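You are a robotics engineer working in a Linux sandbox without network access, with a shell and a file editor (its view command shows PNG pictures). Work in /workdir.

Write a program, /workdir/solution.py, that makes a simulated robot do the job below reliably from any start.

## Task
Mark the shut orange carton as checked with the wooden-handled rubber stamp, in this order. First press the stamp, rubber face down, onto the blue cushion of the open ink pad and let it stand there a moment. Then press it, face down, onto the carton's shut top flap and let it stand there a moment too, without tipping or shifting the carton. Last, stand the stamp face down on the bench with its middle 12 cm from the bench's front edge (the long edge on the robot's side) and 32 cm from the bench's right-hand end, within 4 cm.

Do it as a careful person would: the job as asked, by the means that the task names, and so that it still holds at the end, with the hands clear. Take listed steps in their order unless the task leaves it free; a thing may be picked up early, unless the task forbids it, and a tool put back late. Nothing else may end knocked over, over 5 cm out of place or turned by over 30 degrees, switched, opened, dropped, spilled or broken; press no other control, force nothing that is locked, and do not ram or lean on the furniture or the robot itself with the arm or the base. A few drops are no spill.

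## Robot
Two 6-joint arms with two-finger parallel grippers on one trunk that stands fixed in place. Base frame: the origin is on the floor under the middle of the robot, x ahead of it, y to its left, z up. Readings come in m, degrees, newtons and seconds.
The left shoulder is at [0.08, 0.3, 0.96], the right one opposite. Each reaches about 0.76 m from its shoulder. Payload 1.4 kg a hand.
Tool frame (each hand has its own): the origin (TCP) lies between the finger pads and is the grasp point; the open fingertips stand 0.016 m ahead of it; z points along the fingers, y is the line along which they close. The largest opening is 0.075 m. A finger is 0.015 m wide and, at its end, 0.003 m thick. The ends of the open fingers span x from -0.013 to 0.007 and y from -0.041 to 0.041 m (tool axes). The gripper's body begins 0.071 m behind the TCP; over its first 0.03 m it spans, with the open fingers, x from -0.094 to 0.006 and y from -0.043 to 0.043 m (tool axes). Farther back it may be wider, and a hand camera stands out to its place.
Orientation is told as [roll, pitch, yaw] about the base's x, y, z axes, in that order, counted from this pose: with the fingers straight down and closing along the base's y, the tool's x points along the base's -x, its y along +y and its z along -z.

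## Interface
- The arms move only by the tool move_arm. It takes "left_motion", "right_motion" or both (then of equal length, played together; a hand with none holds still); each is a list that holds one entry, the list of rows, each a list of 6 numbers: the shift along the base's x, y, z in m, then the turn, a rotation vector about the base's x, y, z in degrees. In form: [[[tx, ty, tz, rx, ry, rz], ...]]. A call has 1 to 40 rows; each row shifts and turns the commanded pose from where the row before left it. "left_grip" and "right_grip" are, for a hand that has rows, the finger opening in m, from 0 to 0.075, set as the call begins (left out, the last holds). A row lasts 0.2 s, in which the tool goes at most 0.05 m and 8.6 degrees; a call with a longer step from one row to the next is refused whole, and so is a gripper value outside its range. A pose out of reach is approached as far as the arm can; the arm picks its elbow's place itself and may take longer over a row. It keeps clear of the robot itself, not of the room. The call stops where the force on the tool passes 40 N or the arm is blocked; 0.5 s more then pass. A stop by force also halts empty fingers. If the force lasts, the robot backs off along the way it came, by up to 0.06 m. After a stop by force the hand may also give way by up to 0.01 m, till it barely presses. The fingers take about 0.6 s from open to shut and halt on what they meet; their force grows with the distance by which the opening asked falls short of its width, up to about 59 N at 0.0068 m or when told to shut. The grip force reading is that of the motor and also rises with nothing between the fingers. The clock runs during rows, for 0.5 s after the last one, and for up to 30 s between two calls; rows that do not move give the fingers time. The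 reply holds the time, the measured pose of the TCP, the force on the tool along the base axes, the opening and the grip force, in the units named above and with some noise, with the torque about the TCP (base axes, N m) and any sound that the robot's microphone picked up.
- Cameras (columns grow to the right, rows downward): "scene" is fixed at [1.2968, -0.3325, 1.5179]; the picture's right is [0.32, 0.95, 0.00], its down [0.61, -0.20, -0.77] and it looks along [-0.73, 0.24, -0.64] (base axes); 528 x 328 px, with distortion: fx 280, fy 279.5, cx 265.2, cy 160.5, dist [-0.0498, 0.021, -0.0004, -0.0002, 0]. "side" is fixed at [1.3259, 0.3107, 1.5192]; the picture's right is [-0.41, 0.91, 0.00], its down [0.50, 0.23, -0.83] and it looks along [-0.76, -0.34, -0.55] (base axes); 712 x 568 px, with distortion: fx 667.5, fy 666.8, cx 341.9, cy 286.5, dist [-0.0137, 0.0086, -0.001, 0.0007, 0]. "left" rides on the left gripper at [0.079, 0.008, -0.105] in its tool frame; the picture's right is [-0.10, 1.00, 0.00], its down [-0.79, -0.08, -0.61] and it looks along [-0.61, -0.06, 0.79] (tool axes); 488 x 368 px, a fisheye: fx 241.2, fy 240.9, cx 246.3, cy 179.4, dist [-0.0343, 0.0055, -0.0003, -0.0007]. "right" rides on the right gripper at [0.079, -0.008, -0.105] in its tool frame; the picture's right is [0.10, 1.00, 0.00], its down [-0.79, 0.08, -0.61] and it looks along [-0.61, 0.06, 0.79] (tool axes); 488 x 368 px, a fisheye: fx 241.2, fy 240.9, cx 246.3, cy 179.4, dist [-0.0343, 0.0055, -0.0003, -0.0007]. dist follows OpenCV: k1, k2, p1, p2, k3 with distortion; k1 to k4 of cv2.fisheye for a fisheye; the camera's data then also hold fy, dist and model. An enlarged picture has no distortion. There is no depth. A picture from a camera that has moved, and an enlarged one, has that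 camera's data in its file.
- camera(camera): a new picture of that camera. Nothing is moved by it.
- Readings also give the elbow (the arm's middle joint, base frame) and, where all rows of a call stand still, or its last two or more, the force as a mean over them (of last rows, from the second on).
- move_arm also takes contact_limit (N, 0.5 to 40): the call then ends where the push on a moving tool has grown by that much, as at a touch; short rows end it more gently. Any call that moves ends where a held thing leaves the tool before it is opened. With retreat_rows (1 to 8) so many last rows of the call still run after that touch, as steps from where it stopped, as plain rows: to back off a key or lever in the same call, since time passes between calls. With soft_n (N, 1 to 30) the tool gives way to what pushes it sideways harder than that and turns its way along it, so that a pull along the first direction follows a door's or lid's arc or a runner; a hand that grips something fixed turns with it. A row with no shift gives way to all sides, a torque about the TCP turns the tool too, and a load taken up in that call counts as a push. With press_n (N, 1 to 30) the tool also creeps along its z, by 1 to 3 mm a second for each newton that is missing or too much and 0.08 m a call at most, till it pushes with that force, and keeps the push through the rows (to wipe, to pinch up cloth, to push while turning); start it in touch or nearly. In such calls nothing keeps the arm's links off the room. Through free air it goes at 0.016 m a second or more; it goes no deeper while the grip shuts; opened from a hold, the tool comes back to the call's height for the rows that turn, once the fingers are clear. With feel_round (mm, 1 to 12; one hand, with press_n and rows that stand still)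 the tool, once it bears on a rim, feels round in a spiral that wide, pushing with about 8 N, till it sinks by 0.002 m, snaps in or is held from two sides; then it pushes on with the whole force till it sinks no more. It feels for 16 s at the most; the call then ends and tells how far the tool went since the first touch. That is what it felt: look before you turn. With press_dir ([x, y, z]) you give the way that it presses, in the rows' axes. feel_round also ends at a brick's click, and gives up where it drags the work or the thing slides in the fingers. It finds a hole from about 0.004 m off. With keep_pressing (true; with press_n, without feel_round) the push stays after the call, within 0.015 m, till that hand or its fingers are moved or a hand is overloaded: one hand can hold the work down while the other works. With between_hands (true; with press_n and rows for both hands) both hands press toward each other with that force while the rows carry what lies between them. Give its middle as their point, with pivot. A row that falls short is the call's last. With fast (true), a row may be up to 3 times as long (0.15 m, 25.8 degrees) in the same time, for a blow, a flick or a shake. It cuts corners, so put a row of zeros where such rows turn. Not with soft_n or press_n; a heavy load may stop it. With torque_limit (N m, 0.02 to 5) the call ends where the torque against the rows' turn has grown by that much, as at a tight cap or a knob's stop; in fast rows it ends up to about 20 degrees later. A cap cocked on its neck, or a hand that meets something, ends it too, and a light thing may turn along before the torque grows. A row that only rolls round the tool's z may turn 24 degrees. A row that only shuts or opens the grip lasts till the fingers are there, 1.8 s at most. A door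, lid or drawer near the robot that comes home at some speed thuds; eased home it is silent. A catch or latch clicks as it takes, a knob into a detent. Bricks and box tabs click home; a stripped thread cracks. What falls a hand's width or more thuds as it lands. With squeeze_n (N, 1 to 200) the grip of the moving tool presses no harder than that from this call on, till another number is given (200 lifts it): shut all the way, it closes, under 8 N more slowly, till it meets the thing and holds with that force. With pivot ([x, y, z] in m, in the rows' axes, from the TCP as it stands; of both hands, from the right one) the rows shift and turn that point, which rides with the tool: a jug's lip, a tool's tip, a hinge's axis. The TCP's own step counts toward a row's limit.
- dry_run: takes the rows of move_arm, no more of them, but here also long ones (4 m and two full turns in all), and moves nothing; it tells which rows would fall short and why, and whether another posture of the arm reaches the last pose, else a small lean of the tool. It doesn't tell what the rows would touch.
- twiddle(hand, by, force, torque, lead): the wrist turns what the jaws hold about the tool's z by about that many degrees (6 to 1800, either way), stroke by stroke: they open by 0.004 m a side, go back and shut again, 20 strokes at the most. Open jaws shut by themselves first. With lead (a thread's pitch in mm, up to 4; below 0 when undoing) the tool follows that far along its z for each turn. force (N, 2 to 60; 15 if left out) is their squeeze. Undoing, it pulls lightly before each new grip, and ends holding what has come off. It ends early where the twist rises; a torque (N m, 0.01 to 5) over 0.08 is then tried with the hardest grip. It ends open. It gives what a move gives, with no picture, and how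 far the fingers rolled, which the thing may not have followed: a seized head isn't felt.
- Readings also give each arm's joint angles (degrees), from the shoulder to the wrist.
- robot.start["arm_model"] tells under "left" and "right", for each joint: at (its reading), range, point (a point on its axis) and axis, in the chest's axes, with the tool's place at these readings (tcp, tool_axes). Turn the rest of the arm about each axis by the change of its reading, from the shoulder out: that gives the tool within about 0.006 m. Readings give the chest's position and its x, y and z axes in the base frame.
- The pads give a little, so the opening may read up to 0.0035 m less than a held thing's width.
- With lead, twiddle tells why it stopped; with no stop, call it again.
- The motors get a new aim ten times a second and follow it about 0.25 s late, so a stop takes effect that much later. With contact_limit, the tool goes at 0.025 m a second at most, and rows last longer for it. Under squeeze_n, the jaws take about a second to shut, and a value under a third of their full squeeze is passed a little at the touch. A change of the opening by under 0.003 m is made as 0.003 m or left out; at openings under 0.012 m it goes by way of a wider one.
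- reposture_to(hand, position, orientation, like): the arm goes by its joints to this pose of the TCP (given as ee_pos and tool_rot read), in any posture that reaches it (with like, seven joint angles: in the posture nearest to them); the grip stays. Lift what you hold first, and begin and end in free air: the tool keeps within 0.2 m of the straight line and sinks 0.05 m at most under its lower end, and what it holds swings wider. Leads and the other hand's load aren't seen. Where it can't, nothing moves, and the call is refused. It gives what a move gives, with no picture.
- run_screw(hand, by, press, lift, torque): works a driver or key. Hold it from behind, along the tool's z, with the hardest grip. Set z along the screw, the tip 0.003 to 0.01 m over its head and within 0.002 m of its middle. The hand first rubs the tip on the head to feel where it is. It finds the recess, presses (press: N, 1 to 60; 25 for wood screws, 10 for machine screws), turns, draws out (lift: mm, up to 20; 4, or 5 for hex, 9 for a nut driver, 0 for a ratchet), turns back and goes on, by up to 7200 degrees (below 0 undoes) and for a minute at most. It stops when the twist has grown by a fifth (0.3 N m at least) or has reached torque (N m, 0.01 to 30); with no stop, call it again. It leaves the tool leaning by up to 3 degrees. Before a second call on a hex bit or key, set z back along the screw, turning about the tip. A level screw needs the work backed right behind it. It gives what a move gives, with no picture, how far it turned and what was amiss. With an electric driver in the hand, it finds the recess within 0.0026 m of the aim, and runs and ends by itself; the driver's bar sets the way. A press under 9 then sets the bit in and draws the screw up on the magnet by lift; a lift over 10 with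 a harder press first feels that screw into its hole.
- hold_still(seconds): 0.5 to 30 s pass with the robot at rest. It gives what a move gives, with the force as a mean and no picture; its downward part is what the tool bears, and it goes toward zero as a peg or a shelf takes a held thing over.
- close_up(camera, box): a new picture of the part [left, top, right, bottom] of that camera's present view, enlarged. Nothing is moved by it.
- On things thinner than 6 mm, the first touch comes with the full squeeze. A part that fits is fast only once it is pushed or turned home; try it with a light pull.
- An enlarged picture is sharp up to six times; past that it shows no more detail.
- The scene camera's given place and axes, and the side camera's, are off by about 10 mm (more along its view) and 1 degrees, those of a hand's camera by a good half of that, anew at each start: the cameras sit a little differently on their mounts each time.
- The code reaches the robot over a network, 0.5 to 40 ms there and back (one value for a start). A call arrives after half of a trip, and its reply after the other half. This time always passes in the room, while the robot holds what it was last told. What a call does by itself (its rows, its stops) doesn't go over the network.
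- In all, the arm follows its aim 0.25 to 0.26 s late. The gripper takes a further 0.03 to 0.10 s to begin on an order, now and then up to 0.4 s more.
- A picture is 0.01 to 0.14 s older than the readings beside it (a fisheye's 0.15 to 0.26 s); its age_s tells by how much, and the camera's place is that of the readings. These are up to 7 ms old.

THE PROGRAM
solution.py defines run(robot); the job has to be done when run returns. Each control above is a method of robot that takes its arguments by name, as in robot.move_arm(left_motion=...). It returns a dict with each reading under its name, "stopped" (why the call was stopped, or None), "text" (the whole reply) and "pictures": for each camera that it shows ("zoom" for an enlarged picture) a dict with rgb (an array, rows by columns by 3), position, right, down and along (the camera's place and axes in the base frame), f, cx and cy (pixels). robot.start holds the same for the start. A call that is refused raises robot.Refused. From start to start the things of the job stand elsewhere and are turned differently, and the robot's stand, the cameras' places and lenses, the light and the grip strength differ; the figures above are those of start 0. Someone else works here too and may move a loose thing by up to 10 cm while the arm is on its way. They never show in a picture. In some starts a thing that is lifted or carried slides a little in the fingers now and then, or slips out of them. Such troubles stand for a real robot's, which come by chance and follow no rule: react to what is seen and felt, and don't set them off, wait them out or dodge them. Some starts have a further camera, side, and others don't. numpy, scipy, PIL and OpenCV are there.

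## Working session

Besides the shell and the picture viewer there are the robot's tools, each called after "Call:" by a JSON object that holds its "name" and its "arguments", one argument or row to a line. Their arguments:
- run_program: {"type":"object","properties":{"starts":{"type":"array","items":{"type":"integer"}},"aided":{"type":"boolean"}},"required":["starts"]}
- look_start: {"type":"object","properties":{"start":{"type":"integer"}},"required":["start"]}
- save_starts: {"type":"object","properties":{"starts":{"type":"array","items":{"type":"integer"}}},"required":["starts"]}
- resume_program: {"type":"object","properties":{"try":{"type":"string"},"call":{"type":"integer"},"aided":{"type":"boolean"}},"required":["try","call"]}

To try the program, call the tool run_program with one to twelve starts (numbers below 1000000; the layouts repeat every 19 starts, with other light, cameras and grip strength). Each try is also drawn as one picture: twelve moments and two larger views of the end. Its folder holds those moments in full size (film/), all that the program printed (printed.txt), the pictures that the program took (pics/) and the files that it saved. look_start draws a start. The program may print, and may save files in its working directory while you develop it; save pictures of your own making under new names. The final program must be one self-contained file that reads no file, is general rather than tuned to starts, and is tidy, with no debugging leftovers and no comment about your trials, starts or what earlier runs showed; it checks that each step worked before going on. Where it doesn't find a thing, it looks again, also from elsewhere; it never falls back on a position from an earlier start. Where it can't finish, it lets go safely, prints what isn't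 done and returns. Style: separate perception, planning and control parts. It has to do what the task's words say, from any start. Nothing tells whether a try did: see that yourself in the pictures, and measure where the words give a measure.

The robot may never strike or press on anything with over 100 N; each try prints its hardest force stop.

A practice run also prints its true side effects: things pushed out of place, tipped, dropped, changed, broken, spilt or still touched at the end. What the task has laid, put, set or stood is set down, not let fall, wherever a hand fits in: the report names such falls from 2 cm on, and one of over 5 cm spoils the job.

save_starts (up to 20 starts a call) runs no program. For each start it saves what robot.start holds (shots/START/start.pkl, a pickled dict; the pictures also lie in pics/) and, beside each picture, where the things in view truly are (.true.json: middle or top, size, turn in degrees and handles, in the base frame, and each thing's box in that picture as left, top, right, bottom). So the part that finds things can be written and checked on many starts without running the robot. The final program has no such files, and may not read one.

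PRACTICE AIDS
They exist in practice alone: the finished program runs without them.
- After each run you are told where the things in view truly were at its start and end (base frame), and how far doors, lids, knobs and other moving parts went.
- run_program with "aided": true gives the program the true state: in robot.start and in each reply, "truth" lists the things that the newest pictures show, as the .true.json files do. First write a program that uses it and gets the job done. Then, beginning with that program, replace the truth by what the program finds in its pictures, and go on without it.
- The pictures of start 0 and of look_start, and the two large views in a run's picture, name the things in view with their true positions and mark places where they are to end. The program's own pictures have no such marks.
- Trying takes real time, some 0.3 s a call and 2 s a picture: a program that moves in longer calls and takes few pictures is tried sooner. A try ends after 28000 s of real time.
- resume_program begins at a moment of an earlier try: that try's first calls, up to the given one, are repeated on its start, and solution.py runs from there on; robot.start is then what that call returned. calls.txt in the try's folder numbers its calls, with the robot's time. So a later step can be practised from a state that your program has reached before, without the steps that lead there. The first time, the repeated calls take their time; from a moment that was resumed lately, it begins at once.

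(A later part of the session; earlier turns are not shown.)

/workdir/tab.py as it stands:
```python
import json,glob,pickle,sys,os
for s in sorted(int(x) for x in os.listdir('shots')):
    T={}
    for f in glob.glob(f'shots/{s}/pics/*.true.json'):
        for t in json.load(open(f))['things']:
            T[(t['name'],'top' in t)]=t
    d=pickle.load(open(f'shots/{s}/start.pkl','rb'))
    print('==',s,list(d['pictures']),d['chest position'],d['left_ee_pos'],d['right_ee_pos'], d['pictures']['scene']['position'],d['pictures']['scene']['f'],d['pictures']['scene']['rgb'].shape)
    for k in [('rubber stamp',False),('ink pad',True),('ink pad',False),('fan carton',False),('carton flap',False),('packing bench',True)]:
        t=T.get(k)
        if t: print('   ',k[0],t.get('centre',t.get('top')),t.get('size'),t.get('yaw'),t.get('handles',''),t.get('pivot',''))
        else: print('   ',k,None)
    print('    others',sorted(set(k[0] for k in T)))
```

View /workdir/v/sd1.png

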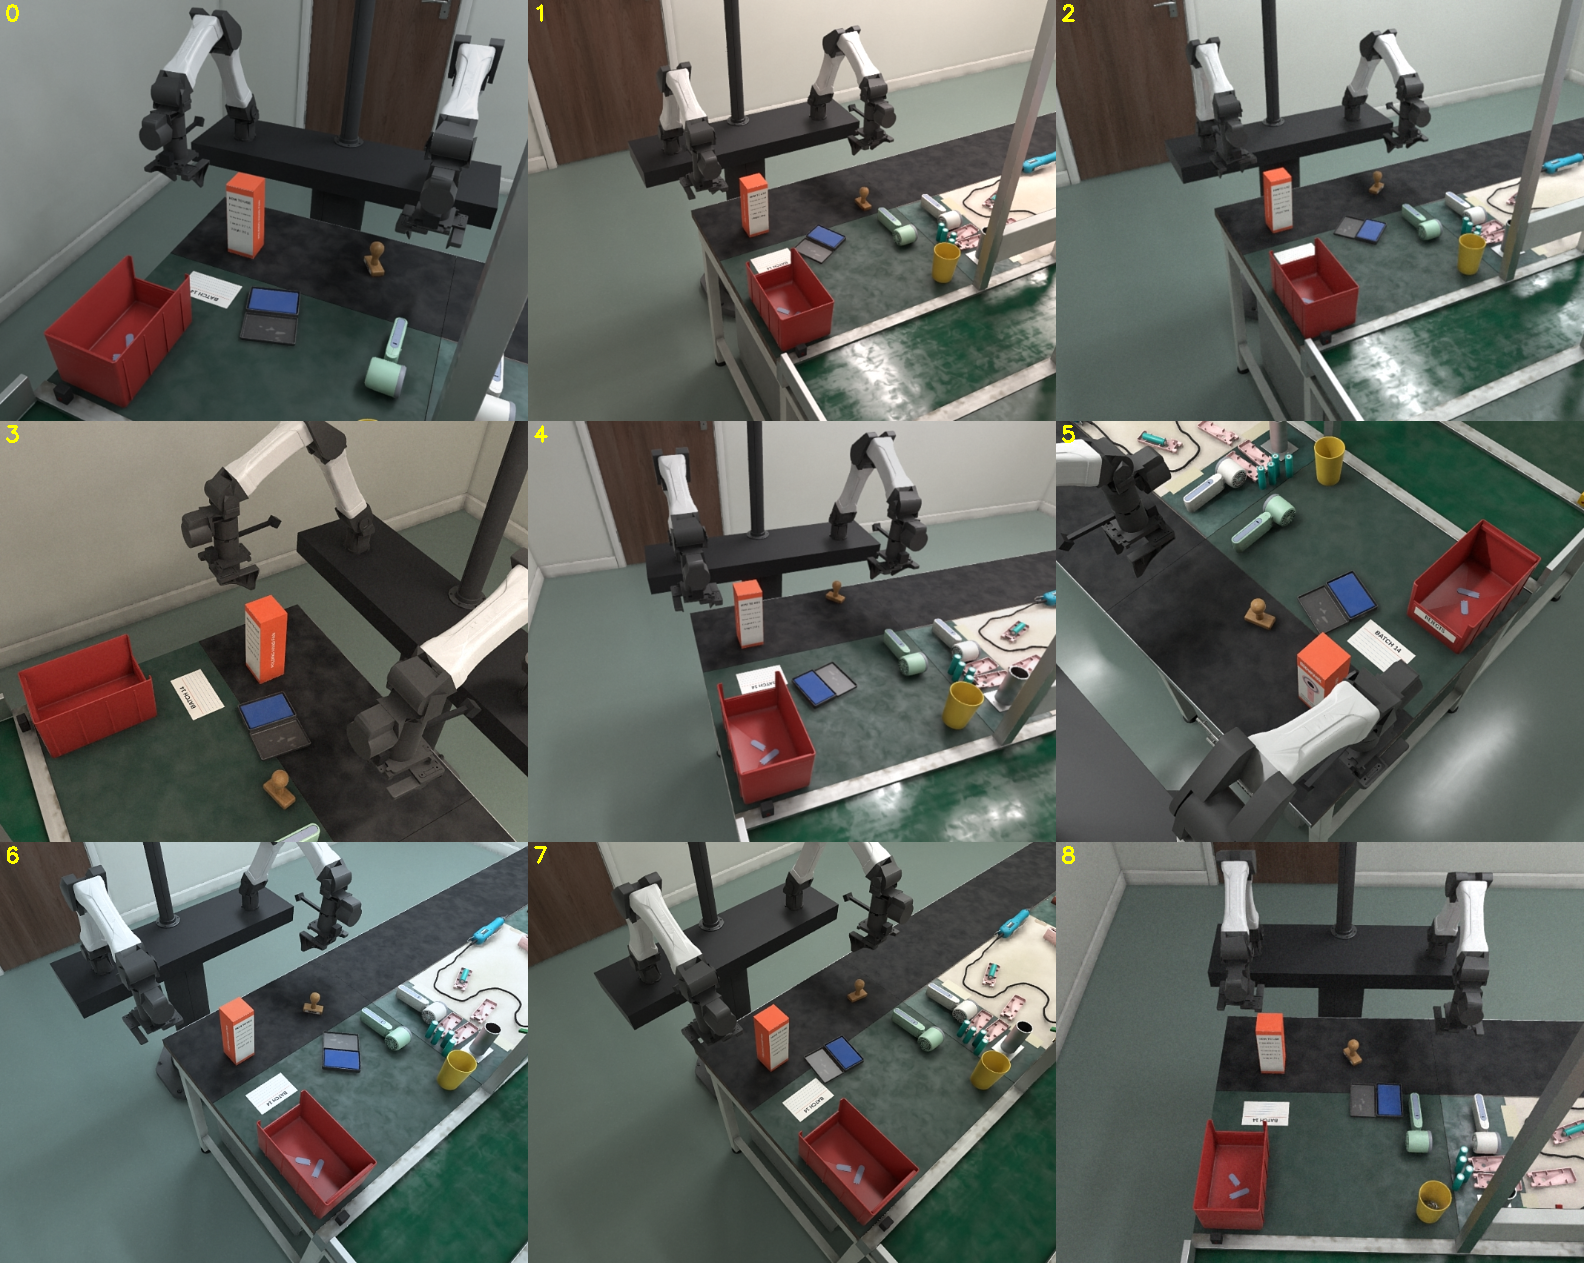

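View /workdir/v/l1.png

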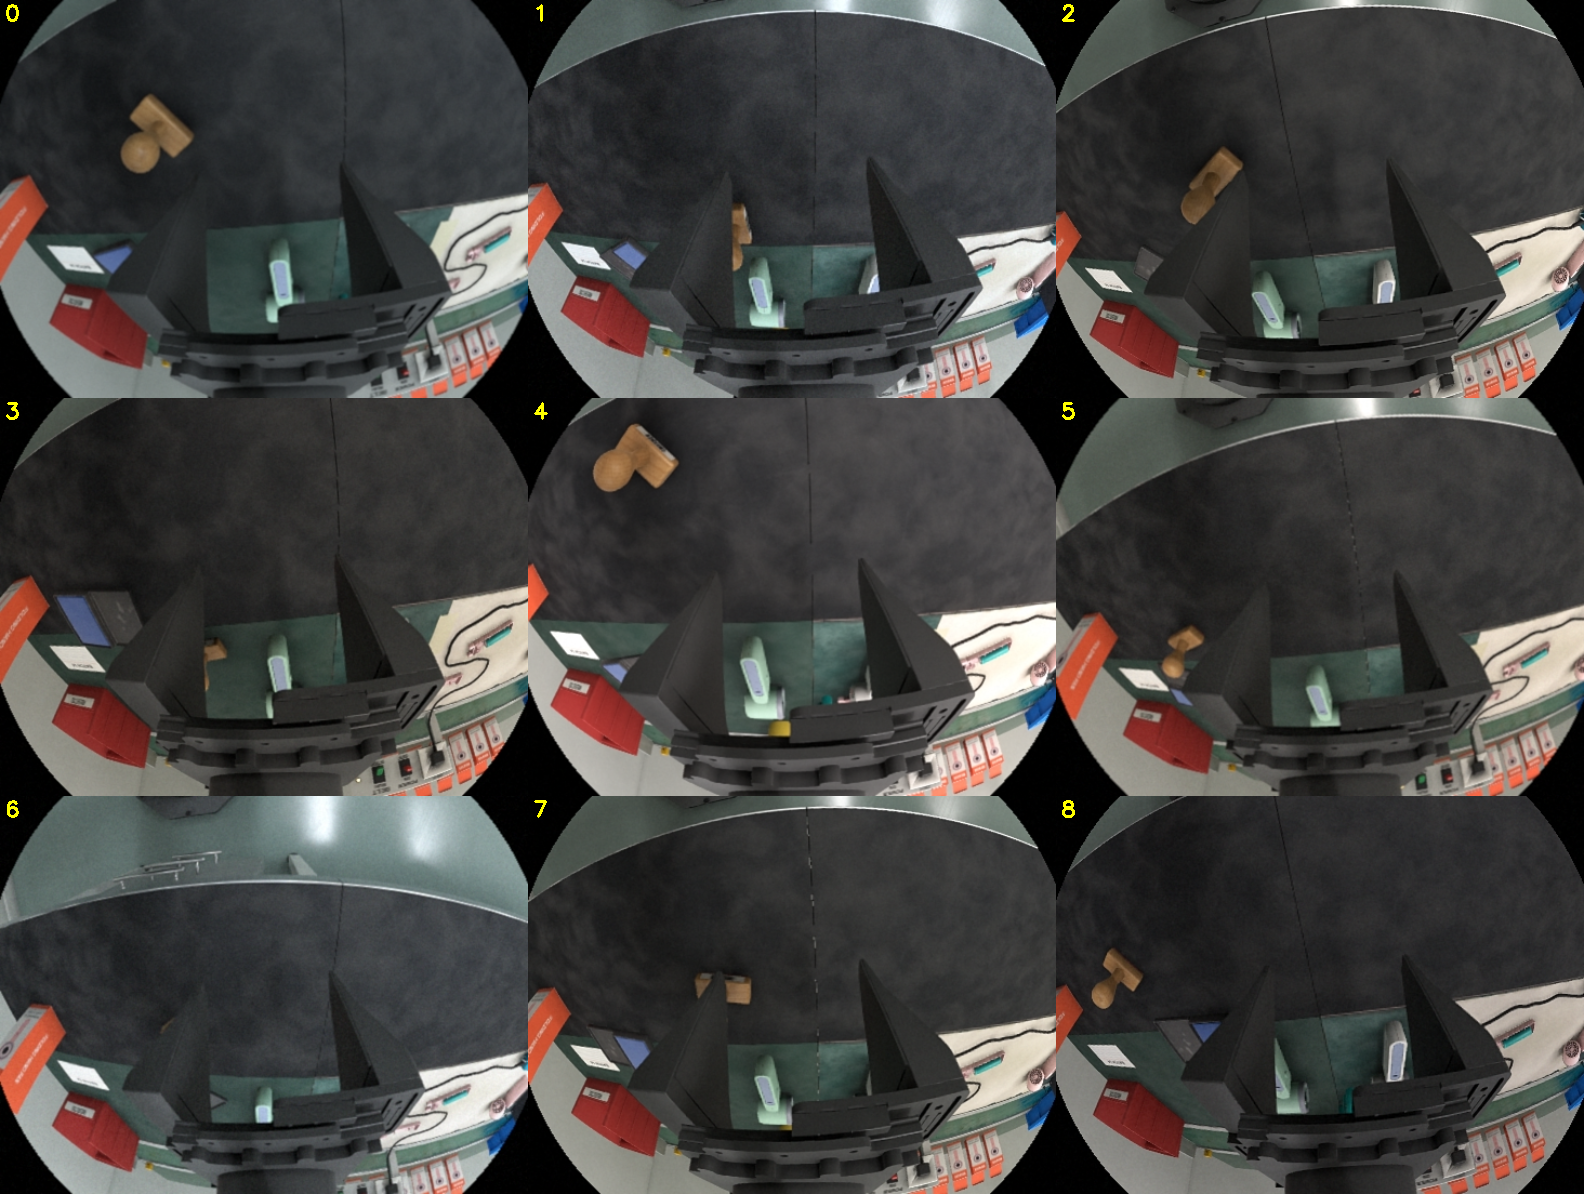

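View /workdir/v/r1.png

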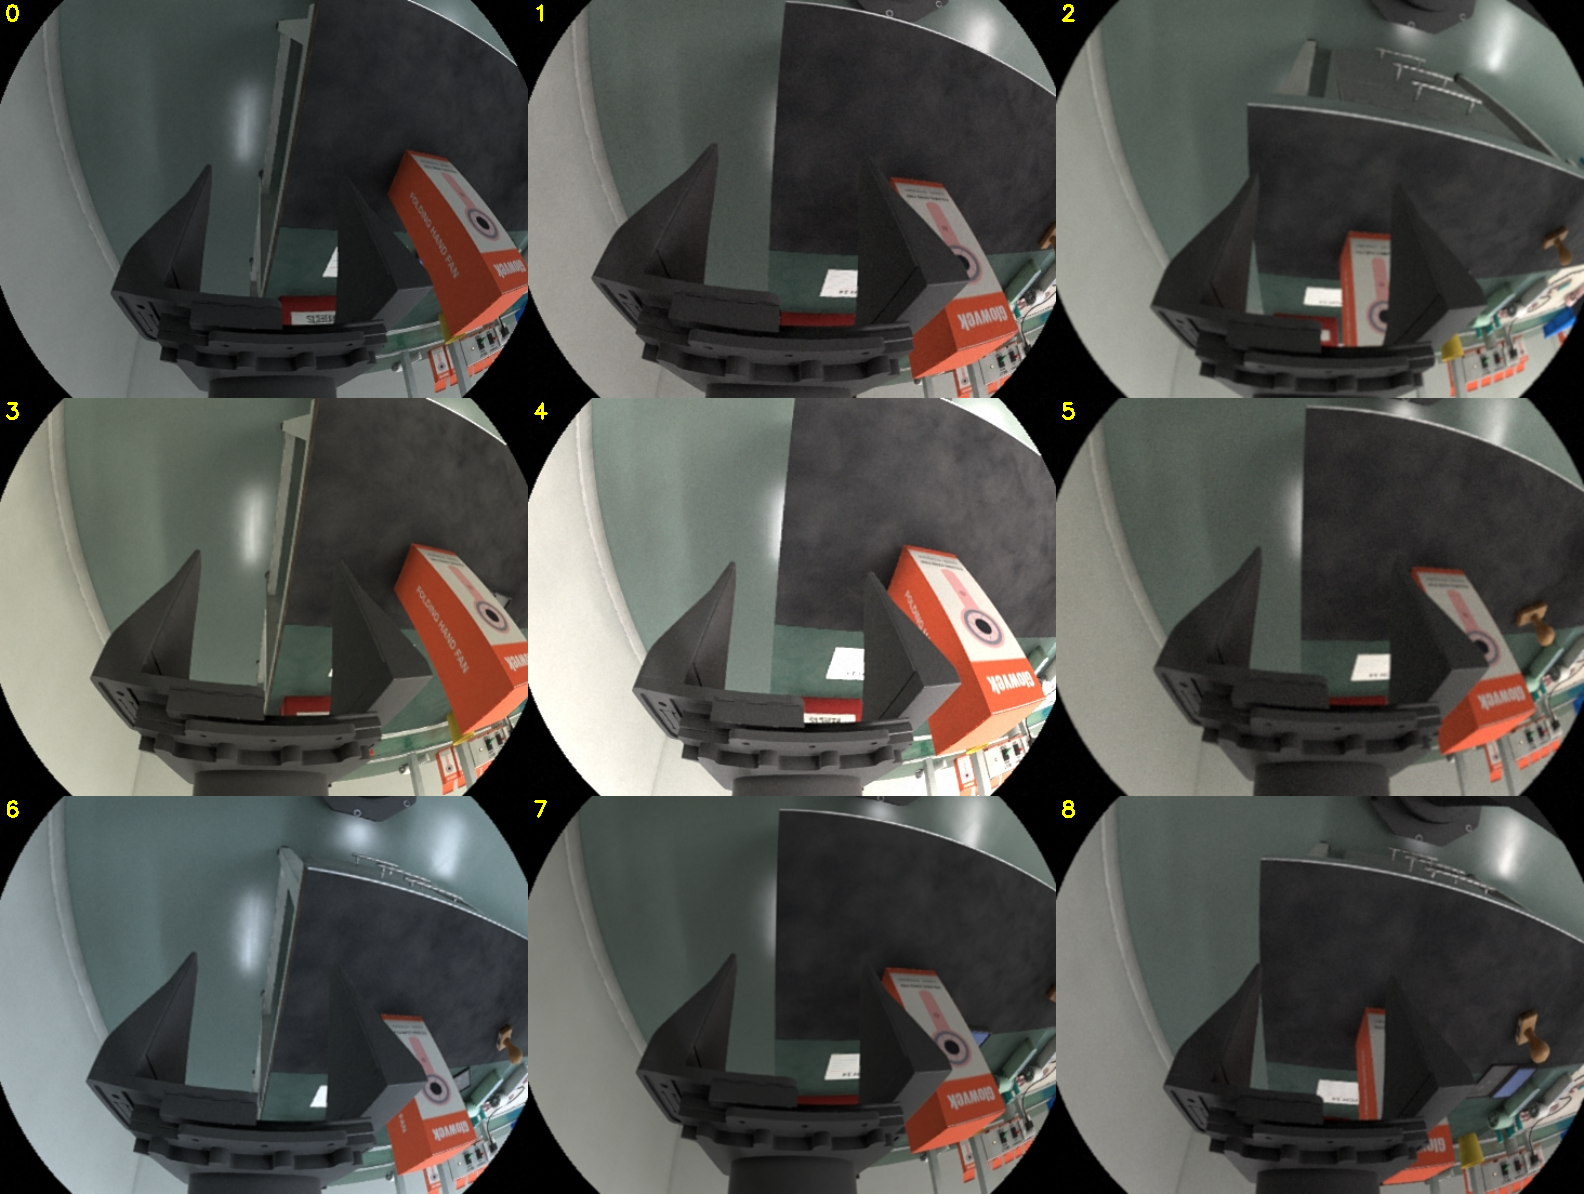

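```bash
cd /workdir; cat > solution.py <<'E'
import pickle, os, numpy as np
def run(robot):
    print(os.getcwd(), os.listdir('.'), os.path.exists('/workdir/tab.py'))
    print([k for k in robot.start], [a for a in dir(robot) if not a.startswith('_')])
    print([t['name'] for t in robot.start.get('truth',[])])
    out=[]
    def cu(c,b):
        r=robot.close_up(camera=c,box=b); out.append(r)
        print({k:(v if k!='rgb' else v.shape) for k,v in r['pictures']['zoom'].items()}, [k for k in r], r['text'][:300])
    cu('side',[450,305,560,395]); cu('side',[305,370,425,475]); cu('side',[275,220,395,320]); cu('side',[170,100,330,260])
    cu('left',[95,70,200,170]); cu('left',[150,110,360,300]); cu('scene',[300,50,400,125])
    r=robot.camera(camera='left'); print(r['text'], list(r))
    r=robot.dry_run(left_motion=[[[0.2,0,0,0,0,0],[0,0,0,0,-60,0],[0.2,0,0,0,0,0]]]); print(r)
    r=robot.move_arm(left_motion=[[[0,0,0.03,0,0,0]]*3]); print(r['text'], list(r), list(r['pictures']))
    r=robot.hold_still(seconds=1); print(r['text'], list(r))
    pickle.dump(out,open('out.pkl','wb'))
E
```

```text
(no output)
```

Call:
{"name": "run_program", "arguments": {
  "starts": [0],
  "aided": true
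}}

```text
start 0: the program ran to its end; ended at 3 s after 11 calls; force stops 0; side effects: none; picture: runs/002_start0/film.png
truly, at the start (base frame, m): rubber stamp middle [0.396, 0.196, 0.799], turned 32.0 degrees; ink pad top [0.606, 0.03, 0.774], turned -74.0 degrees; carton flap middle [0.447, -0.11, 0.95], turned to -0.0 degrees (shut 0.0, open 150.0); packing bench top [0.61, 0.05, 0.76], turned -90.0 degrees; fan carton middle [0.45, -0.11, 0.855], turned -90.0 degrees; trim strip middle [0.615, 0.29, 0.801], turned 0.0 degrees; finished hand fan middle [0.626, 0.29, 0.783], turned 0.0 degrees; trim strip middle [0.615, 0.465, 0.801], turned 0.0 degrees; finished hand fan middle [0.626, 0.465, 0.783], turned 0.0 degrees; batch card middle [0.62, -0.12, 0.76], turned -90.0 degrees; fan head middle [0.714, 0.29, 0.788], turned to 0.0 degrees (shut 0.0, open 80.0); ink pad middle [0.641, 0.04, 0.768], turned -74.0 degrees; fan head middle [0.714, 0.465, 0.788], turned to 0.0 degrees (shut 0.0, open 80.0); battery cell middle [0.755, 0.395, 0.792], turned -90.0 degrees; battery cell middle [0.782, 0.388, 0.792], turned -90.0 degrees; handle shell middle [0.765, 0.475, 0.766], turned -86.0 degrees
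truly, at the end (base frame, m): rubber stamp middle [0.396, 0.196, 0.799], turned 32.0 degrees; ink pad top [0.606, 0.03, 0.774], turned -74.0 degrees; carton flap middle [0.447, -0.11, 0.95], turned to -0.0 degrees (shut 0.0, open 150.0); packing bench top [0.61, 0.05, 0.76], turned -90.0 degrees; fan carton middle [0.45, -0.11, 0.855], turned -90.0 degrees; trim strip middle [0.615, 0.29, 0.801], turned 0.0 degrees; finished hand fan middle [0.626, 0.29, 0.783], turned 0.0 degrees; batch card middle [0.62, -0.12, 0.76], turned -90.0 degrees; trim strip middle [0.615, 0.465, 0.801], turned 0.0 degrees; finished hand fan middle [0.626, 0.465, 0.783], turned 0.0 degrees; fan head middle [0.714, 0.29, 0.788], turned to 0.0 degrees (shut 0.0, open 80.0); fan head middle [0.714, 0.465, 0.788], turned to 0.0 degrees (shut 0.0, open 80.0); ink pad middle [0.641, 0.04, 0.768], turned -74.0 degrees; battery cell middle [0.755, 0.395, 0.792], turned -90.0 degrees; battery cell middle [0.782, 0.388, 0.792], turned -90.0 degrees
truly, parts that move: carton flap turns from 0 (shut) to 150 (open) degrees: -0 at the start, -0 to -0 on the way, -0 at the end; fan head turns from 0 (shut) to 80 (open) degrees: 0 at the start, 0 to 0 on the way, 0 at the end; fan head turns from 0 (shut) to 80 (open) degrees: 0 at the start, 0 to 0 on the way, 0 at the end; fan button slides from 0 (shut) to 1 (open) mm: -0 at the start, -0 to -0 on the way, -0 at the end
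{'name': 'handle shell', 'centre': [0.765, 0.475, 0.766], 'size': [0.119, 0.04, 0.012], 'yaw': -86.0, 'tilt': 0, 'foot_top_z': [0.76, 0.772]}], 'pictures': {}}
time_s: 1.3
left_ee_pos: [0.3948, 0.2997, 0.9712]
left_tool_rot: [0.4, 1.0, -0.6]
left_force: [-1.3, -0.9, -4.1]
left_moment: [0.02, -0.05, 0.01]
left_gripper_width: 0.075
left_gripper_force: 0.1
left_joint angles: [0.3, 24.8, 0.0, 76.4, 79.7, 90.4, -0.3]
left_elbow: [0.191, 0.2988, 1.2001]
right_ee_pos: [0.3982, -0.2994, 0.8856]
right_tool_rot: [-0.3, -0.4, 0.6]
right_force: [0.4, 0.2, 0.8]
right_moment: [-0.02, 0.02, 0.03]
right_gripper_width: 0.075
right_gripper_force: 0.0
right_joint angles: [0.3, 26.6, 0.0, 93.2, 59.8, 90.3, -0.3]
right_elbow: [0.1981, -0.299, 1.1959]
left joints allow a turn about the tool's z of: [120.0, -120.0]
chest position: [0.0, 0.0001, 0.9601]
chest axes: [[1.0, 0.0, 0.0], [0.0, 1.0, 0.0], [0.0, 0.0, 1.0]] ['stopped', 'text', 'time_s', 'left_ee_pos', 'left_tool_rot', 'left_force', 'left_moment', 'left_gripper_width', 'left_gripper_force', 'left_joint angles', 'left_elbow', 'right_ee_pos', 'right_tool_rot', 'right_force', 'right_moment', 'right_gripper_width', 'right_gripper_force', 'right_joint angles', 'right_elbow', "left joints allow a turn about the tool's z of", 'chest position', 'chest axes', 'truth', 'pictures'] []
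time_s: 2.8
left_ee_pos: [0.3947, 0.2996, 0.9714]
left_tool_rot: [0.4, 1.0, -0.6]
left_force: [-0.4, 0.1, -2.1]
left_mean force: [-0.65, -0.16, -2.13]
left_moment: [0.01, -0.01, -0.02]
left_gripper_width: 0.075
left_gripper_force: 0.1
left_joint angles: [0.3, 24.8, 0.0, 76.4, 79.8, 90.4, -0.3]
left_elbow: [0.191, 0.2988, 1.2001]
right_ee_pos: [0.3982, -0.2994, 0.8856]
right_tool_rot: [-0.3, -0.4, 0.6]
right_force: [0.0, 0.3, 0.0]
right_mean force: [-0.01, 0.23, 0.01]
right_moment: [-0.03, -0.04, 0.02]
right_gripper_width: 0.075
right_gripper_force: 0.1
right_joint angles: [0.3, 26.6, 0.0, 93.2, 59.8, 90.3, -0.3]
right_elbow: [0.1981, -0.299, 1.1959]
chest position: [0.0, 0.0001, 0.9601]
chest axes: [[1.0, 0.0, 0.0], [0.0, 1.0, 0.0], [0.0, 0.0, 1.0]] ['stopped', 'text', 'time_s', 'left_ee_pos', 'left_tool_rot', 'left_force', 'left_mean force', 'left_moment', 'left_gripper_width', 'left_gripper_force', 'left_joint angles', 'left_elbow', 'right_ee_pos', 'right_tool_rot', 'right_force', 'right_mean force', 'right_moment', 'right_gripper_width', 'right_gripper_force', 'right_joint angles', 'right_elbow', 'chest position', 'chest axes', 'truth', 'pictures']
```

```bash
cd /workdir; ls -R runs/002_start0 | head -50; cut -c1-700 runs/002_start0/printed.txt | head -30; cat runs/002_start0/calls.txt
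```

```text
runs/002_start0:
calls.txt
film
film.png
out.pkl
pics
printed.txt
solution.py

runs/002_start0/film:
00_0s.png
01_0s.png
02_0s.png
03_0s.png
04_0s.png
05_0s.png
06_3s.png
07_3s.png
08_3s.png
09_3s.png
10_3s.png
11_3s.png

runs/002_start0/pics:
000_left.json
000_left.png
000_right.json
000_right.png
000_scene.json
000_scene.png
000_side.json
000_side.png
001_zoom.json
001_zoom.png
002_zoom.json
002_zoom.png
003_zoom.json
003_zoom.png
004_zoom.json
004_zoom.png
005_zoom.json
005_zoom.png
006_zoom.json
006_zoom.png
007_zoom.json
007_zoom.png
008_left.json
008_left.png
/workdir/runs/002_start0 ['.link', 'solution.py', 'printed.txt', 'pics'] True
['stopped', 'text', 'time_s', 'left_ee_pos', 'left_tool_rot', 'left_force', 'left_moment', 'left_gripper_width', 'left_gripper_force', 'left_joint angles', 'left_elbow', 'right_ee_pos', 'right_tool_rot', 'right_force', 'right_moment', 'right_gripper_width', 'right_gripper_force', 'right_joint angles', 'right_elbow', 'chest position', 'chest axes', 'truth', 'pictures', 'arm_model'] ['Refused', 'start']
['rubber stamp', 'ink pad', 'carton flap', 'packing bench', 'fan carton', 'trim strip', 'finished hand fan', 'trim strip', 'finished hand fan', 'batch card', 'fan head', 'ink pad', 'fan head', 'battery cell', 'battery cell', 'handle shell']
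{'position': array([1.3259, 0.3107, 1.5192]), 'right': array([-0.4113,  0.9115,  0.    ]), 'down': array([ 0.5032,  0.2271, -0.8338]), 'along': array([-0.76  , -0.343 , -0.5521]), 'f': 4220.0, 'cx': -675.9, 'cy': -117.5, 'age_s': 0.094, 'rgb': (571, 712, 3)} ['stopped', 'text', '6.32 times; it has an f, cx and cy of its own', 'truth', 'pictures'] 6.32 times; it has an f, cx and cy of its own
{'position': array([1.3259, 0.3107, 1.5192]), 'right': array([-0.4113,  0.9115,  0.    ]), 'down': array([ 0.5032,  0.2271, -0.8338]), 'along': array([-0.76  , -0.343 , -0.5521]), 'f': 3615.2, 'cx': 230.7, 'cy': -453.0, 'age_s': 0.104, 'rgb': (571, 712, 3)} ['stopped', 'text', '5.42 times; it has an f, cx and cy of its own', 'truth', 'pictures'] 5.42 times; it has an f, cx and cy of its own
{'position': array([1.3259, 0.3107, 1.5192]), 'right': array([-0.4113,  0.9115,  0.    ]), 'down': array([ 0.5032,  0.2271, -0.8338]), 'along': array([-0.76  , -0.343 , -0.5521]), 'f': 3804.0, 'cx': 395.3, 'cy': 379.4, 'age_s': 0.057, 'rgb': (571, 712, 3)} ['stopped', 'text', '5.70 times; it has an f, cx and cy of its own', 'truth', 'pictures'] 5.70 times; it has an f, cx and cy of its own
{'position': array([1.3259, 0.3107, 1.5192]), 'right': array([-0.4113,  0.9115,  0.    ]), 'down': array([ 0.5032,  0.2271, -0.8338]), 'along': array([-0.76  , -0.343 , -0.5521]), 'f': 2375.3, 'cx': 683.5, 'cy': 665.1, 'age_s': 0.077, 'rgb': (571, 712, 3)} ['stopped', 'text', '3.56 times; it has an f, cx and cy of its own', 'truth', 'pictures'] 3.56 times; it has an f, cx and cy of its own
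{'position': array([0.3175, 0.3087, 0.9904]), 'right': array([0.107 , 0.9942, 0.0085]), 'down': array([ 0.787 , -0.0898,  0.6104]), 'along': array([ 0.6077, -0.0587, -0.7921]), 'f': 784.4, 'cx': 640.7, 'cy': 491.3, 'age_s': 0.234, 'rgb': (488, 488, 3)} ['stopped', 'text', '3.25 times; it has an f, cx and cy of its own', 'truth', 'pictures'] 3.25 times; it has an f, cx and cy of its own
{'position': array([0.3175, 0.3087, 0.9904]), 'right': array([0.107 , 0.9942, 0.0085]), 'down': array([ 0.787 , -0.0898,  0.6104]), 'along': array([ 0.6077, -0.0587, -0.7921]), 'f': 465.3, 'cx': 219.9, 'cy': 177.3, 'age_s': 0.244, 'rgb': (488, 488, 3)} ['stopped', 'text', '1.93 times; it has an f, cx and cy of its own', 'truth', 'pictures'] 1.93 times; it has an f, cx and cy of its own
{'position': array([ 1.2968, -0.3325,  1.5179]), 'right': array([0.315 , 0.9491, 0.    ]), 'down': array([ 0.6109, -0.2028, -0.7653]), 'along': array([-0.7263,  0.2411, -0.6437]), 'f': 1195.2, 'cx': -103.0, 'cy': 480.3, 'age_s': 0.051, 'rgb': (328, 528, 3)} ['stopped', 'text', '4.27 times; it has an f, cx and cy of its own', 'truth', 'pictures'] 4.27 times; it has an f, cx and cy of its own
taken ['stopped', 'text', 'taken', 'truth', 'pictures']
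{'stopped': None, 'text': 'left hand would fall short: row 1, 2, 3 (row 1: joint 4 at its end (1 is at the shoulder); short by 0.077 m and 0.0 degrees; no clear posture reaches the last pose from here; it does with the tool turned by [0.0, -30.0, 0.0] degrees about the base axes)', 'left hand would fall short': 'row 1, 2, 3 (row 1: joint 4 at its end (1 is at the shoulder); short by 0.077 m and 0.0 degrees; no clear posture reaches the last pose from here; it does with the tool turned by [0.0, -30.0, 0.0] degrees about the base axes)', 'truth': [{'name': 'rubber stamp', 'centre': [0.396, 0.196, 0.799], 'size': [0.062, 0.032, 0.078], 'yaw': 32.0, 'tilt': 0, 'foot_top_z': [0.76, 0.838], 'handl
time_s: 1.3
left_ee_pos: [0.3948, 0.2997, 0.9712]
left_tool_rot: [0.4, 1.0, -0.6]
left_force: [-1.3, -0.9, -4.1]
left_moment: [0.02, -0.05, 0.01]
left_gripper_width: 0.075
left_gripper_force: 0.1
left_joint angles: [0.3, 24.8, 0.0, 76.4, 79.7, 90.4, -0.3]
left_elbow: [0.191, 0.2988, 1.2001]
right_ee_pos: [0.3982, -0.2994, 0.8856]
right_tool_rot: [-0.3, -0.4, 0.6]
right_force: [0.4, 0.2, 0.8]
right_moment: [-0.02, 0.02, 0.03]
right_gripper_width: 0.075
right_gripper_force: 0.0
right_joint angles: [0.3, 26.6, 0.0, 93.2, 59.8, 90.3, -0.3]
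right_elbow: [0.1981, -0.299, 1.1959]
left joints allow a turn about the tool's z of: [120.0, -120.0]
1 0.1 s close_up
2 0.1 s close_up
3 0.1 s close_up
4 0.1 s close_up
5 0.1 s close_up
6 0.1 s close_up
7 0.1 s close_up
8 0.2 s camera
9 0.2 s dry_run
10 1.3 s move_arm
11 2.8 s hold_still
```

```bash
cd /workdir; cat > grid.py <<'E'
import sys,cv2,numpy as np
def grid(ims,out,cols=3,w=520,labels=None):
    o=[]
    for k,im in enumerate(ims):
        if isinstance(im,str): im=cv2.imread(im)
        im=cv2.resize(im,(w,int(w*im.shape[0]/im.shape[1])),interpolation=cv2.INTER_AREA if im.shape[1]>w else cv2.INTER_CUBIC)
        if labels: cv2.putText(im,str(labels[k]),(5,18),0,0.55,(0,255,255),1,cv2.LINE_AA)
        o.append(im)
    while len(o)%cols: o.append(o[0][:1]*0)
    rows=[]
    for i in range(0,len(o),cols):
        h=max(x.shape[0] for x in o[i:i+cols])
        rows.append(np.hstack([np.pad(x,((0,h-x.shape[0]),(0,0),(0,0))) for x in o[i:i+cols]]))
    cv2.imwrite(out,np.vstack(rows))
if __name__=='__main__':
    grid(sys.argv[4:],sys.argv[1],int(sys.argv[2]),int(sys.argv[3]),[s.split('/')[-1][:-4] for s in sys.argv[4:]])
E
python3 grid.py v/a.png 3 560 runs/002_start0/pics/00[1-6]_zoom.png
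```

```text
(no output)
```

View /workdir/v/a.png

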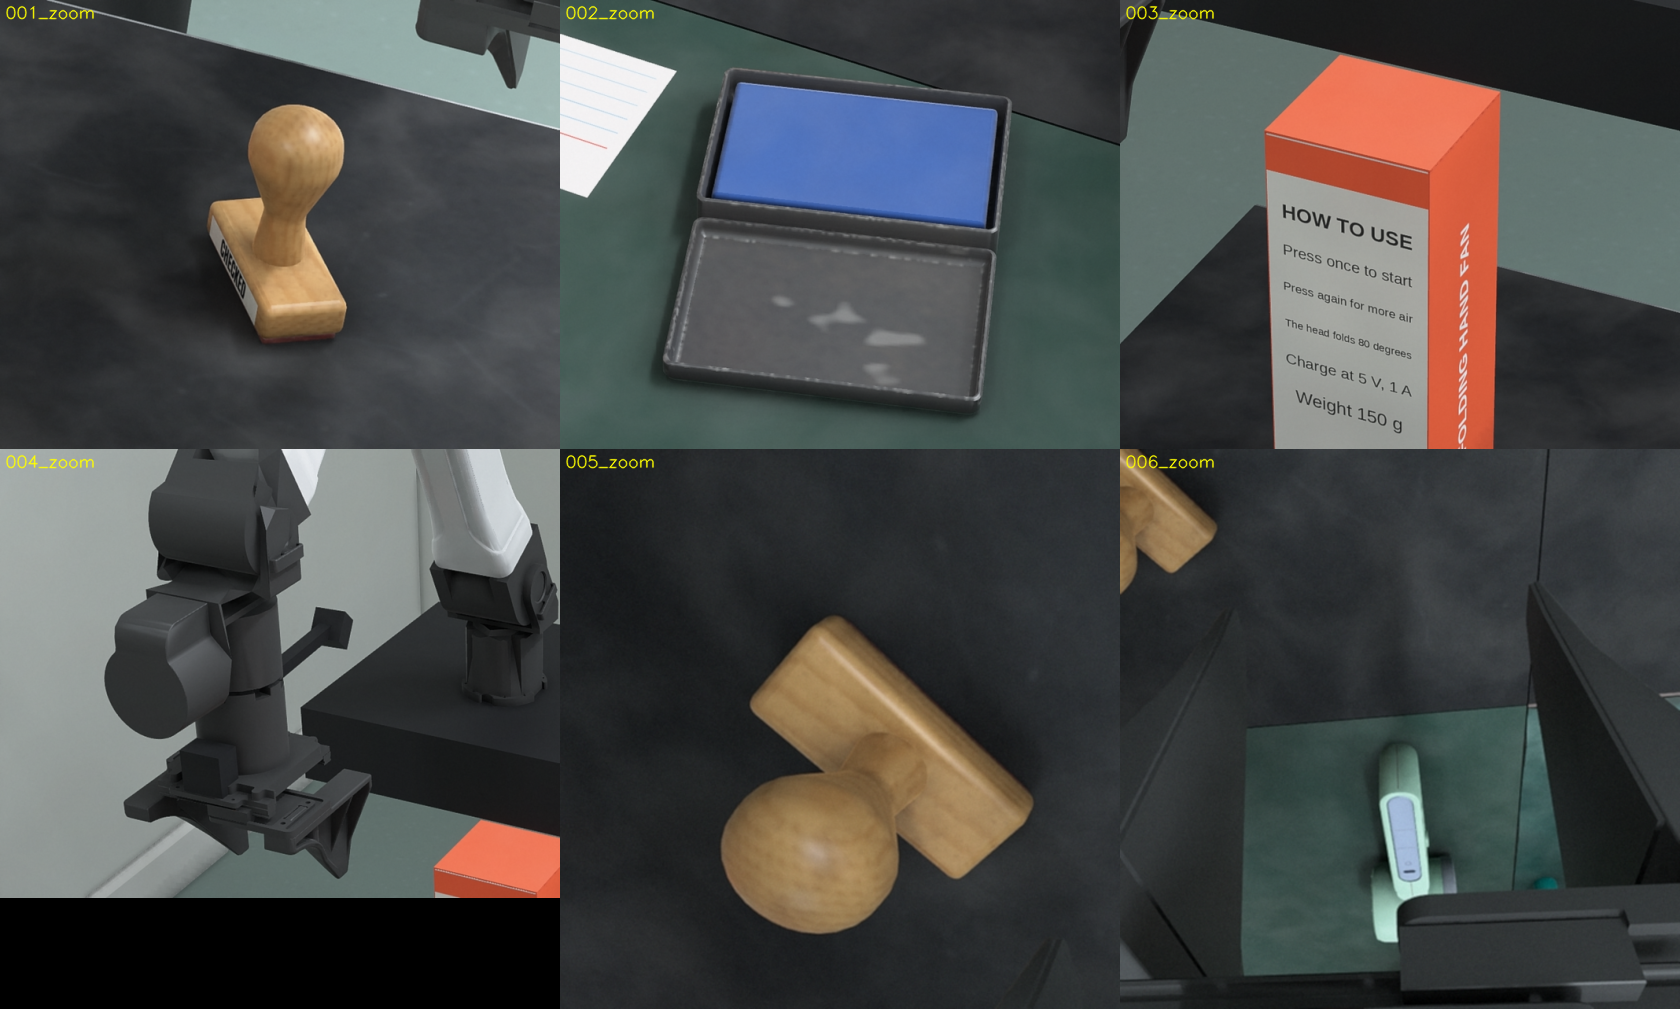

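```bash
cd /workdir; cat > lib0.py <<'E'
import numpy as np, cv2, pickle, json, glob
from scipy.spatial.transform import Rotation as Rot
R0=np.diag([-1.,1,-1])
def rotv(v): return Rot.from_rotvec(v).as_matrix()
def read_pose(r,h): return np.array(r[h+'_ee_pos']), Rot.from_euler('xyz',r[h+'_tool_rot'],degrees=True).as_matrix()@R0
def tool_rot(az,tilt,roll=0):
    return Rot.from_euler('z',az,degrees=True).as_matrix()@Rot.from_euler('y',-tilt,degrees=True).as_matrix()@R0@Rot.from_euler('z',roll,degrees=True).as_matrix()
class Arm:
    def __init__(s,start,h):
        m=start['arm_model'][h]; k=[0,1,3,4,5,6]; c=np.array(start['chest position'])
        s.at=np.radians(np.array(m['at'])[k]); s.lim=np.radians(np.array(m['range'])[k])
        s.pt=np.array(m['point'])[k]+c; s.ax=np.array(m['axis'])[k]; s.ax/=np.linalg.norm(s.ax,axis=1)[:,None]
        s.tcp=np.array(m['tcp'])+c; u,_,v=np.linalg.svd(np.array(m['tool_axes']).T); s.R=u@v
    def fk(s,q):
        R=np.eye(3); t=np.zeros(3); P=[];A=[]
        for i in range(6):
            p=R@s.pt[i]+t; a=R@s.ax[i]; P.append(p);A.append(a)
            D=cv2.Rodrigues(a*(q[i]-s.at[i]))[0]; R=D@R; t=D@(t-p)+p
        return R@s.tcp+t,R@s.R,np.array(P),np.array(A)
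    def ik(s,p,R,q=None):
        q=s.at.copy() if q is None else q.copy()
        for it in range(60):
            t,Q,P,A=s.fk(q); e=np.r_[p-t,0.2*cv2.Rodrigues(R@Q.T)[0].ravel()]
            if np.abs(e).max()<1e-4: return q,0
            J=np.vstack([np.cross(A,t-P).T,0.2*A.T]); d=J.T@np.linalg.solve(J@J.T+1e-4*np.eye(6),e)
            q=np.clip(q+d*min(1,0.4/np.abs(d).max()),s.lim[:,0],s.lim[:,1])
        return q,np.linalg.norm(e)
def truth(s):
    T={}
    for f in glob.glob(f'/workdir/shots/{s}/pics/*.true.json'):
        for t in json.load(open(f))['things']: T[(t['name'],'top' in t)]=t
    return T
def project(c,P):
    P=np.atleast_2d(P); M=np.array([c['right'],c['down'],c['along']]); X=(P-c['position'])@M.T
    return proj_cam(c,X)
def proj_cam(c,X):
    f=c['f']; fy=c.get('fy',f); m=c.get('model')
    if m=='fisheye':
        r=np.hypot(X[:,0],X[:,1]); th=np.arctan2(r,X[:,2]); k=c['dist']
        d=th*(1+k[0]*th**2+k[1]*th**4+k[2]*th**6+k[3]*th**8)/np.maximum(r,1e-9); x=X[:,0]*d;y=X[:,1]*d
    else:
        x=X[:,0]/X[:,2];y=X[:,1]/X[:,2]
        if m=='radial':
            k1,k2,p1,p2,k3=c['dist']; r2=x*x+y*y; g=1+k1*r2+k2*r2**2+k3*r2**3
            x,y=x*g+2*p1*x*y+p2*(r2+2*x*x),y*g+p1*(r2+2*y*y)+2*p2*x*y
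    return np.c_[f*x+c['cx'],fy*y+c['cy']]
E
cat > reach.py <<'E'
from lib0 import *
for s in range(19):
    d=pickle.load(open(f'shots/{s}/start.pkl','rb')); T=truth(s)
    st=np.array(T['rubber stamp',False]['centre']); st[2]=.823
    pad=np.array(T['ink pad',True]['top'])+[0,0,.063]; ca=np.array(T['fan carton',False]['centre']); ca[2]=.95+.063
    g=np.array(T['packing bench',True]['top'])+[-.23,0,.063]
    o=f'{s:2d} '
    for h in ('left','right'):
        a=Arm(d,h); o+=h[0]+': '
        for p in (st,pad,ca,g):
            az=np.degrees(np.arctan2(*(p-a.pt[0])[1::-1])); ok=[]
            for t in range(0,91,5):
                q,e=a.ik(p,tool_rot(az,t))
                if e==0 and np.degrees(q[2])>28: ok.append(t)
            o+=f'{az:4.0f}/{ok[0]:2d}-{ok[-1]:2d} ' if ok else f'{az:4.0f}/ --   '
    print(o, 'dyaw',(T['ink pad',True]['yaw']-T['rubber stamp',False]['yaw']+90)%180-90)
E
python3 reach.py; python3 - <<'E'
import pickle,numpy as np,sys
sys.path.insert(0,'/workdir')
from lib0 import *
for s in range(5):
    d=pickle.load(open(f'/workdir/shots/{s}/start.pkl','rb'))
    for h in('left','right'):
        p,R=read_pose(d,h); c=d['pictures'][h]
        print(s,h,(R.T@(c['position']-p)).round(4),(R.T@c['along']).round(3),(R.T@c['right']).round(3),c['f'],c['cx'],c['cy'])
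E
```

```text
 0 l:  -17/ 0-70  -26/35-90  -46/40-90  -38/ 0-75 r:   56/30-90   31/40-90   26/15-90   48/ 0-80  dyaw 74.0
 1 l:   -9/ 5-80  -25/45-90  -46/55-90  -39/ 0-80 r:   47/60-90   29/50-90   18/20-90   39/ 0-80  dyaw 27.0
 2 l:  -16/ 0-75  -23/45-90  -49/65-90  -43/10-85 r:   51/35-90   29/55-90   12/15-90   34/ 0-75  dyaw 7.0
 3 l:  -12/15-85  -33/20-90  -46/40-90  -38/ 0-75 r:   43/60-90   34/20-90   26/15-90   48/ 0-80  dyaw 72.0
 4 l:  -24/ 0-60  -29/65-90  -50/45-90  -43/ 0-75 r:   61/20-90   21/55-90   20/10-90   43/ 0-75  dyaw -21.0
 5 l:  -27/15-85  -27/70-90  -46/55-90  -39/ 0-80 r:   37/30-90   22/60-90   18/20-90   39/ 0-80  dyaw -37.0
 6 l:  -13/10-85  -15/65-90  -40/55-90  -31/ 5-80 r:   44/55-90   30/ --     21/30-90   40/20-90  dyaw 7.0
 7 l:  -11/ 0-75  -27/40-90  -46/55-90  -39/ 0-80 r:   51/50-90   29/45-90   18/20-90   39/ 0-80  dyaw -87.0
 8 l:  -38/ 0-80  -19/20-90  -53/55-90  -48/ 0-80 r:   42/ 5-80   39/50-90   13/10-90   38/ 0-75  dyaw -32.0
 9 l:  -11/ 0-75  -25/40-90  -43/60-90  -36/10-85 r:   52/45-90   30/50-90   16/30-90   36/10-85  dyaw 16.0
10 l:  -14/ 0-75  -33/25-90  -50/45-90  -43/ 0-75 r:   49/45-90   30/25-90   20/10-90   43/ 0-75  dyaw -84.0
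11 l:  -34/20-90  -29/75-90  -46/70-90  -40/20-90 r:   32/20-85   20/55-90   10/25-90   31/ 5-80  dyaw 45.0
12 l:  -13/ 0-80  -30/50-90  -43/60-90  -36/10-85 r:   48/50-90   25/40-90   16/30-90   36/10-85  dyaw -41.0
13 l:  -12/ 0-80  -21/45-90  -46/55-90  -39/ 0-80 r:   48/50-90   31/60-90   18/20-90   39/ 0-80  dyaw 21.0
14 l:  -29/ 0-80  -26/50-90  -46/55-90  -39/ 0-80 r:   43/20-90   27/50-90   18/20-90   39/ 0-80  dyaw 56.0
15 l:   -6/ 0-75  -30/20-90  -46/55-90  -39/ 0-80 r:   52/60-90   33/25-90   18/20-90   39/ 0-80  dyaw -29.0
16 l:  -15/ 0-80  -25/10-85  -50/45-90  -43/ 0-75 r:   46/45-90   40/30-90   20/10-90   43/ 0-75  dyaw 40.0
17 l:  -11/25-90  -26/30-90  -50/45-90  -43/ 0-75 r:   42/70-90   33/40-90   20/10-90   43/ 0-75  dyaw 19.0
18 l:  -13/20-90  -30/45-90  -50/45-90  -43/ 0-75 r:   42/60-90   26/40-90   20/10-90   43/ 0-75  dyaw 14.0
0 left [ 0.0796  0.0092 -0.1039] [-0.61  -0.057  0.791] [-0.096  0.995 -0.002] 241.2 246.3 179.4
0 right [ 0.079  -0.0074 -0.1046] [-0.609  0.061  0.791] [ 0.098  0.995 -0.001] 241.2 246.3 179.4
1 left [ 0.0788  0.0091 -0.1036] [-0.61  -0.059  0.791] [-0.096  0.995 -0.001] 241.2 246.3 179.4
1 right [ 0.0787 -0.0075 -0.1048] [-0.608  0.06   0.791] [0.098 0.995 0.   ] 241.2 246.3 179.4
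2 left [ 0.0785  0.0068 -0.1039] [-0.609 -0.06   0.791] [-0.097  0.995  0.001] 241.2 246.3 179.4
2 right [ 0.0797 -0.0083 -0.1047] [-0.61  0.06  0.79] [0.099 0.995 0.   ] 241.2 246.3 179.4
3 left [ 0.0805  0.0077 -0.1041] [-0.61  -0.061  0.79 ] [-0.098  0.995  0.   ] 241.2 246.3 179.4
3 right [ 0.0796 -0.0072 -0.1047] [-0.609  0.058  0.791] [0.097 0.995 0.001] 241.2 246.3 179.4
4 left [ 0.0781  0.0087 -0.1036] [-0.609 -0.062  0.791] [-0.099  0.995  0.002] 241.2 246.3 179.4
4 right [ 0.0783 -0.0079 -0.1048] [-0.608  0.058  0.792] [0.096 0.995 0.001] 241.2 246.3 179.4
```

```bash
cd /workdir; cat > dev.py <<'E'
import sys; sys.path.insert(0,'/workdir')
from lib0 import *
class Bot:
    def __init__(s,robot):
        s.r=robot; s.last=robot.start; s.log=[]
    def pose(s,h): return read_pose(s.last,h)
    def move(s,h,dp,dr=(0,0,0),n=None,still=1,**kw):
        dp=np.array(dp,float); dr=np.array(dr,float)
        n=n or max(1,int(np.ceil(max(np.linalg.norm(dp)/0.03,np.linalg.norm(dr)/6))))
        rows=[list(np.r_[dp,dr]/n)]*n+[[0]*6]*still
        s.last=s.r.move_arm(**{h+'_motion':[rows]},**kw); 
        if s.last['stopped']: print('STOP',s.last['stopped'])
        return s.last
    def goto(s,h,p,R,**kw):
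        p0,Q=s.pose(h); s.move(h,np.array(p)-p0,np.degrees(Rot.from_matrix(R@Q.T).as_rotvec()),**kw)
        p1,Q=s.pose(h); print('goto',h,np.round(p,3),'err',np.round(1000*(p1-p),1),np.degrees(Rot.from_matrix(Q@R.T).as_rotvec()).round(1),'F',s.last[h+'_force'],s.last[h+'_joint angles'])
    def shot(s,cam,tag,box=None):
        r=s.r.camera(camera=cam) if box is None else s.r.close_up(camera=cam,box=[int(b) for b in box])
        c=list(r['pictures'].values())[0]; s.log.append(dict(tag=tag,cam=cam,pic=c,state={k:v for k,v in s.last.items() if k not in('pictures','truth')},truth=r.get('truth'))); return c
    def save(s): pickle.dump(s.log,open('log.pkl','wb'))
E
cat > solution.py <<'E'
import sys; sys.path.insert(0,'/workdir')
from dev import *
def run(robot):
    b=Bot(robot)
    b.shot('left','start'); b.shot('right','start')
    b.goto('right',[0.36,-0.30,1.02],tool_rot(0,20))
    b.goto('left',[0.50,0.22,0.97],tool_rot(-10,60))
    b.shot('left','a')
    for k in range(2):
        b.move('left',[0,0,0]); print('zero',b.last['left_ee_pos'])
    for ax in range(3):
        for st in [2,2,2,2,-2,-2,-2,-2,-2,-2,2,2]:
            d=np.zeros(3); d[ax]=st/1000; p0=b.pose('left')[0]; b.move('left',d,still=0)
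            print(ax,st,np.round(1000*(b.pose('left')[0]-p0),1),b.last['left_tool_rot'],b.last['left_force'])
    b.goto('right',[0.45,-0.15,1.05],tool_rot(75,50))
    b.shot('right','seeleft'); b.shot('side','seeleft')
    c=robot.start['pictures']['side']; p,R=b.pose('left'); u=project(c,p+R@[0,0,-.1])[0]
    b.shot('side','seeleft',[u[0]-110,u[1]-90,u[0]+110,u[1]+90])
    b.move('left',[0,0,0],left_grip=0.03,still=3); b.shot('right','seeleft30'); b.shot('left','g30')
    b.move('left',[0,0,0],left_grip=0.0,still=3); b.shot('left','g0')
    b.move('left',[0,0,0],left_grip=0.075,still=3)
    b.goto('right',[0.36,-0.30,1.05],tool_rot(0,20))
    for p,az,t in [([.5,.15,1.0],-20,20),([.45,.15,1.02],-25,40),([.55,.06,.95],-26,45),([.6,.03,.88],-26,60),([.7,.03,.88],-23,70),([.5,.03,1.05],-33,65),([.45,-.11,1.05],-46,60),([.38,.1,1.05],-33,40),([.38,.1,.9],-33,40)]:
        b.goto('left',p,tool_rot(az,t)); b.shot('left',f'{p} {az} {t}')
    b.save()
E
```

```text
(no output)
```

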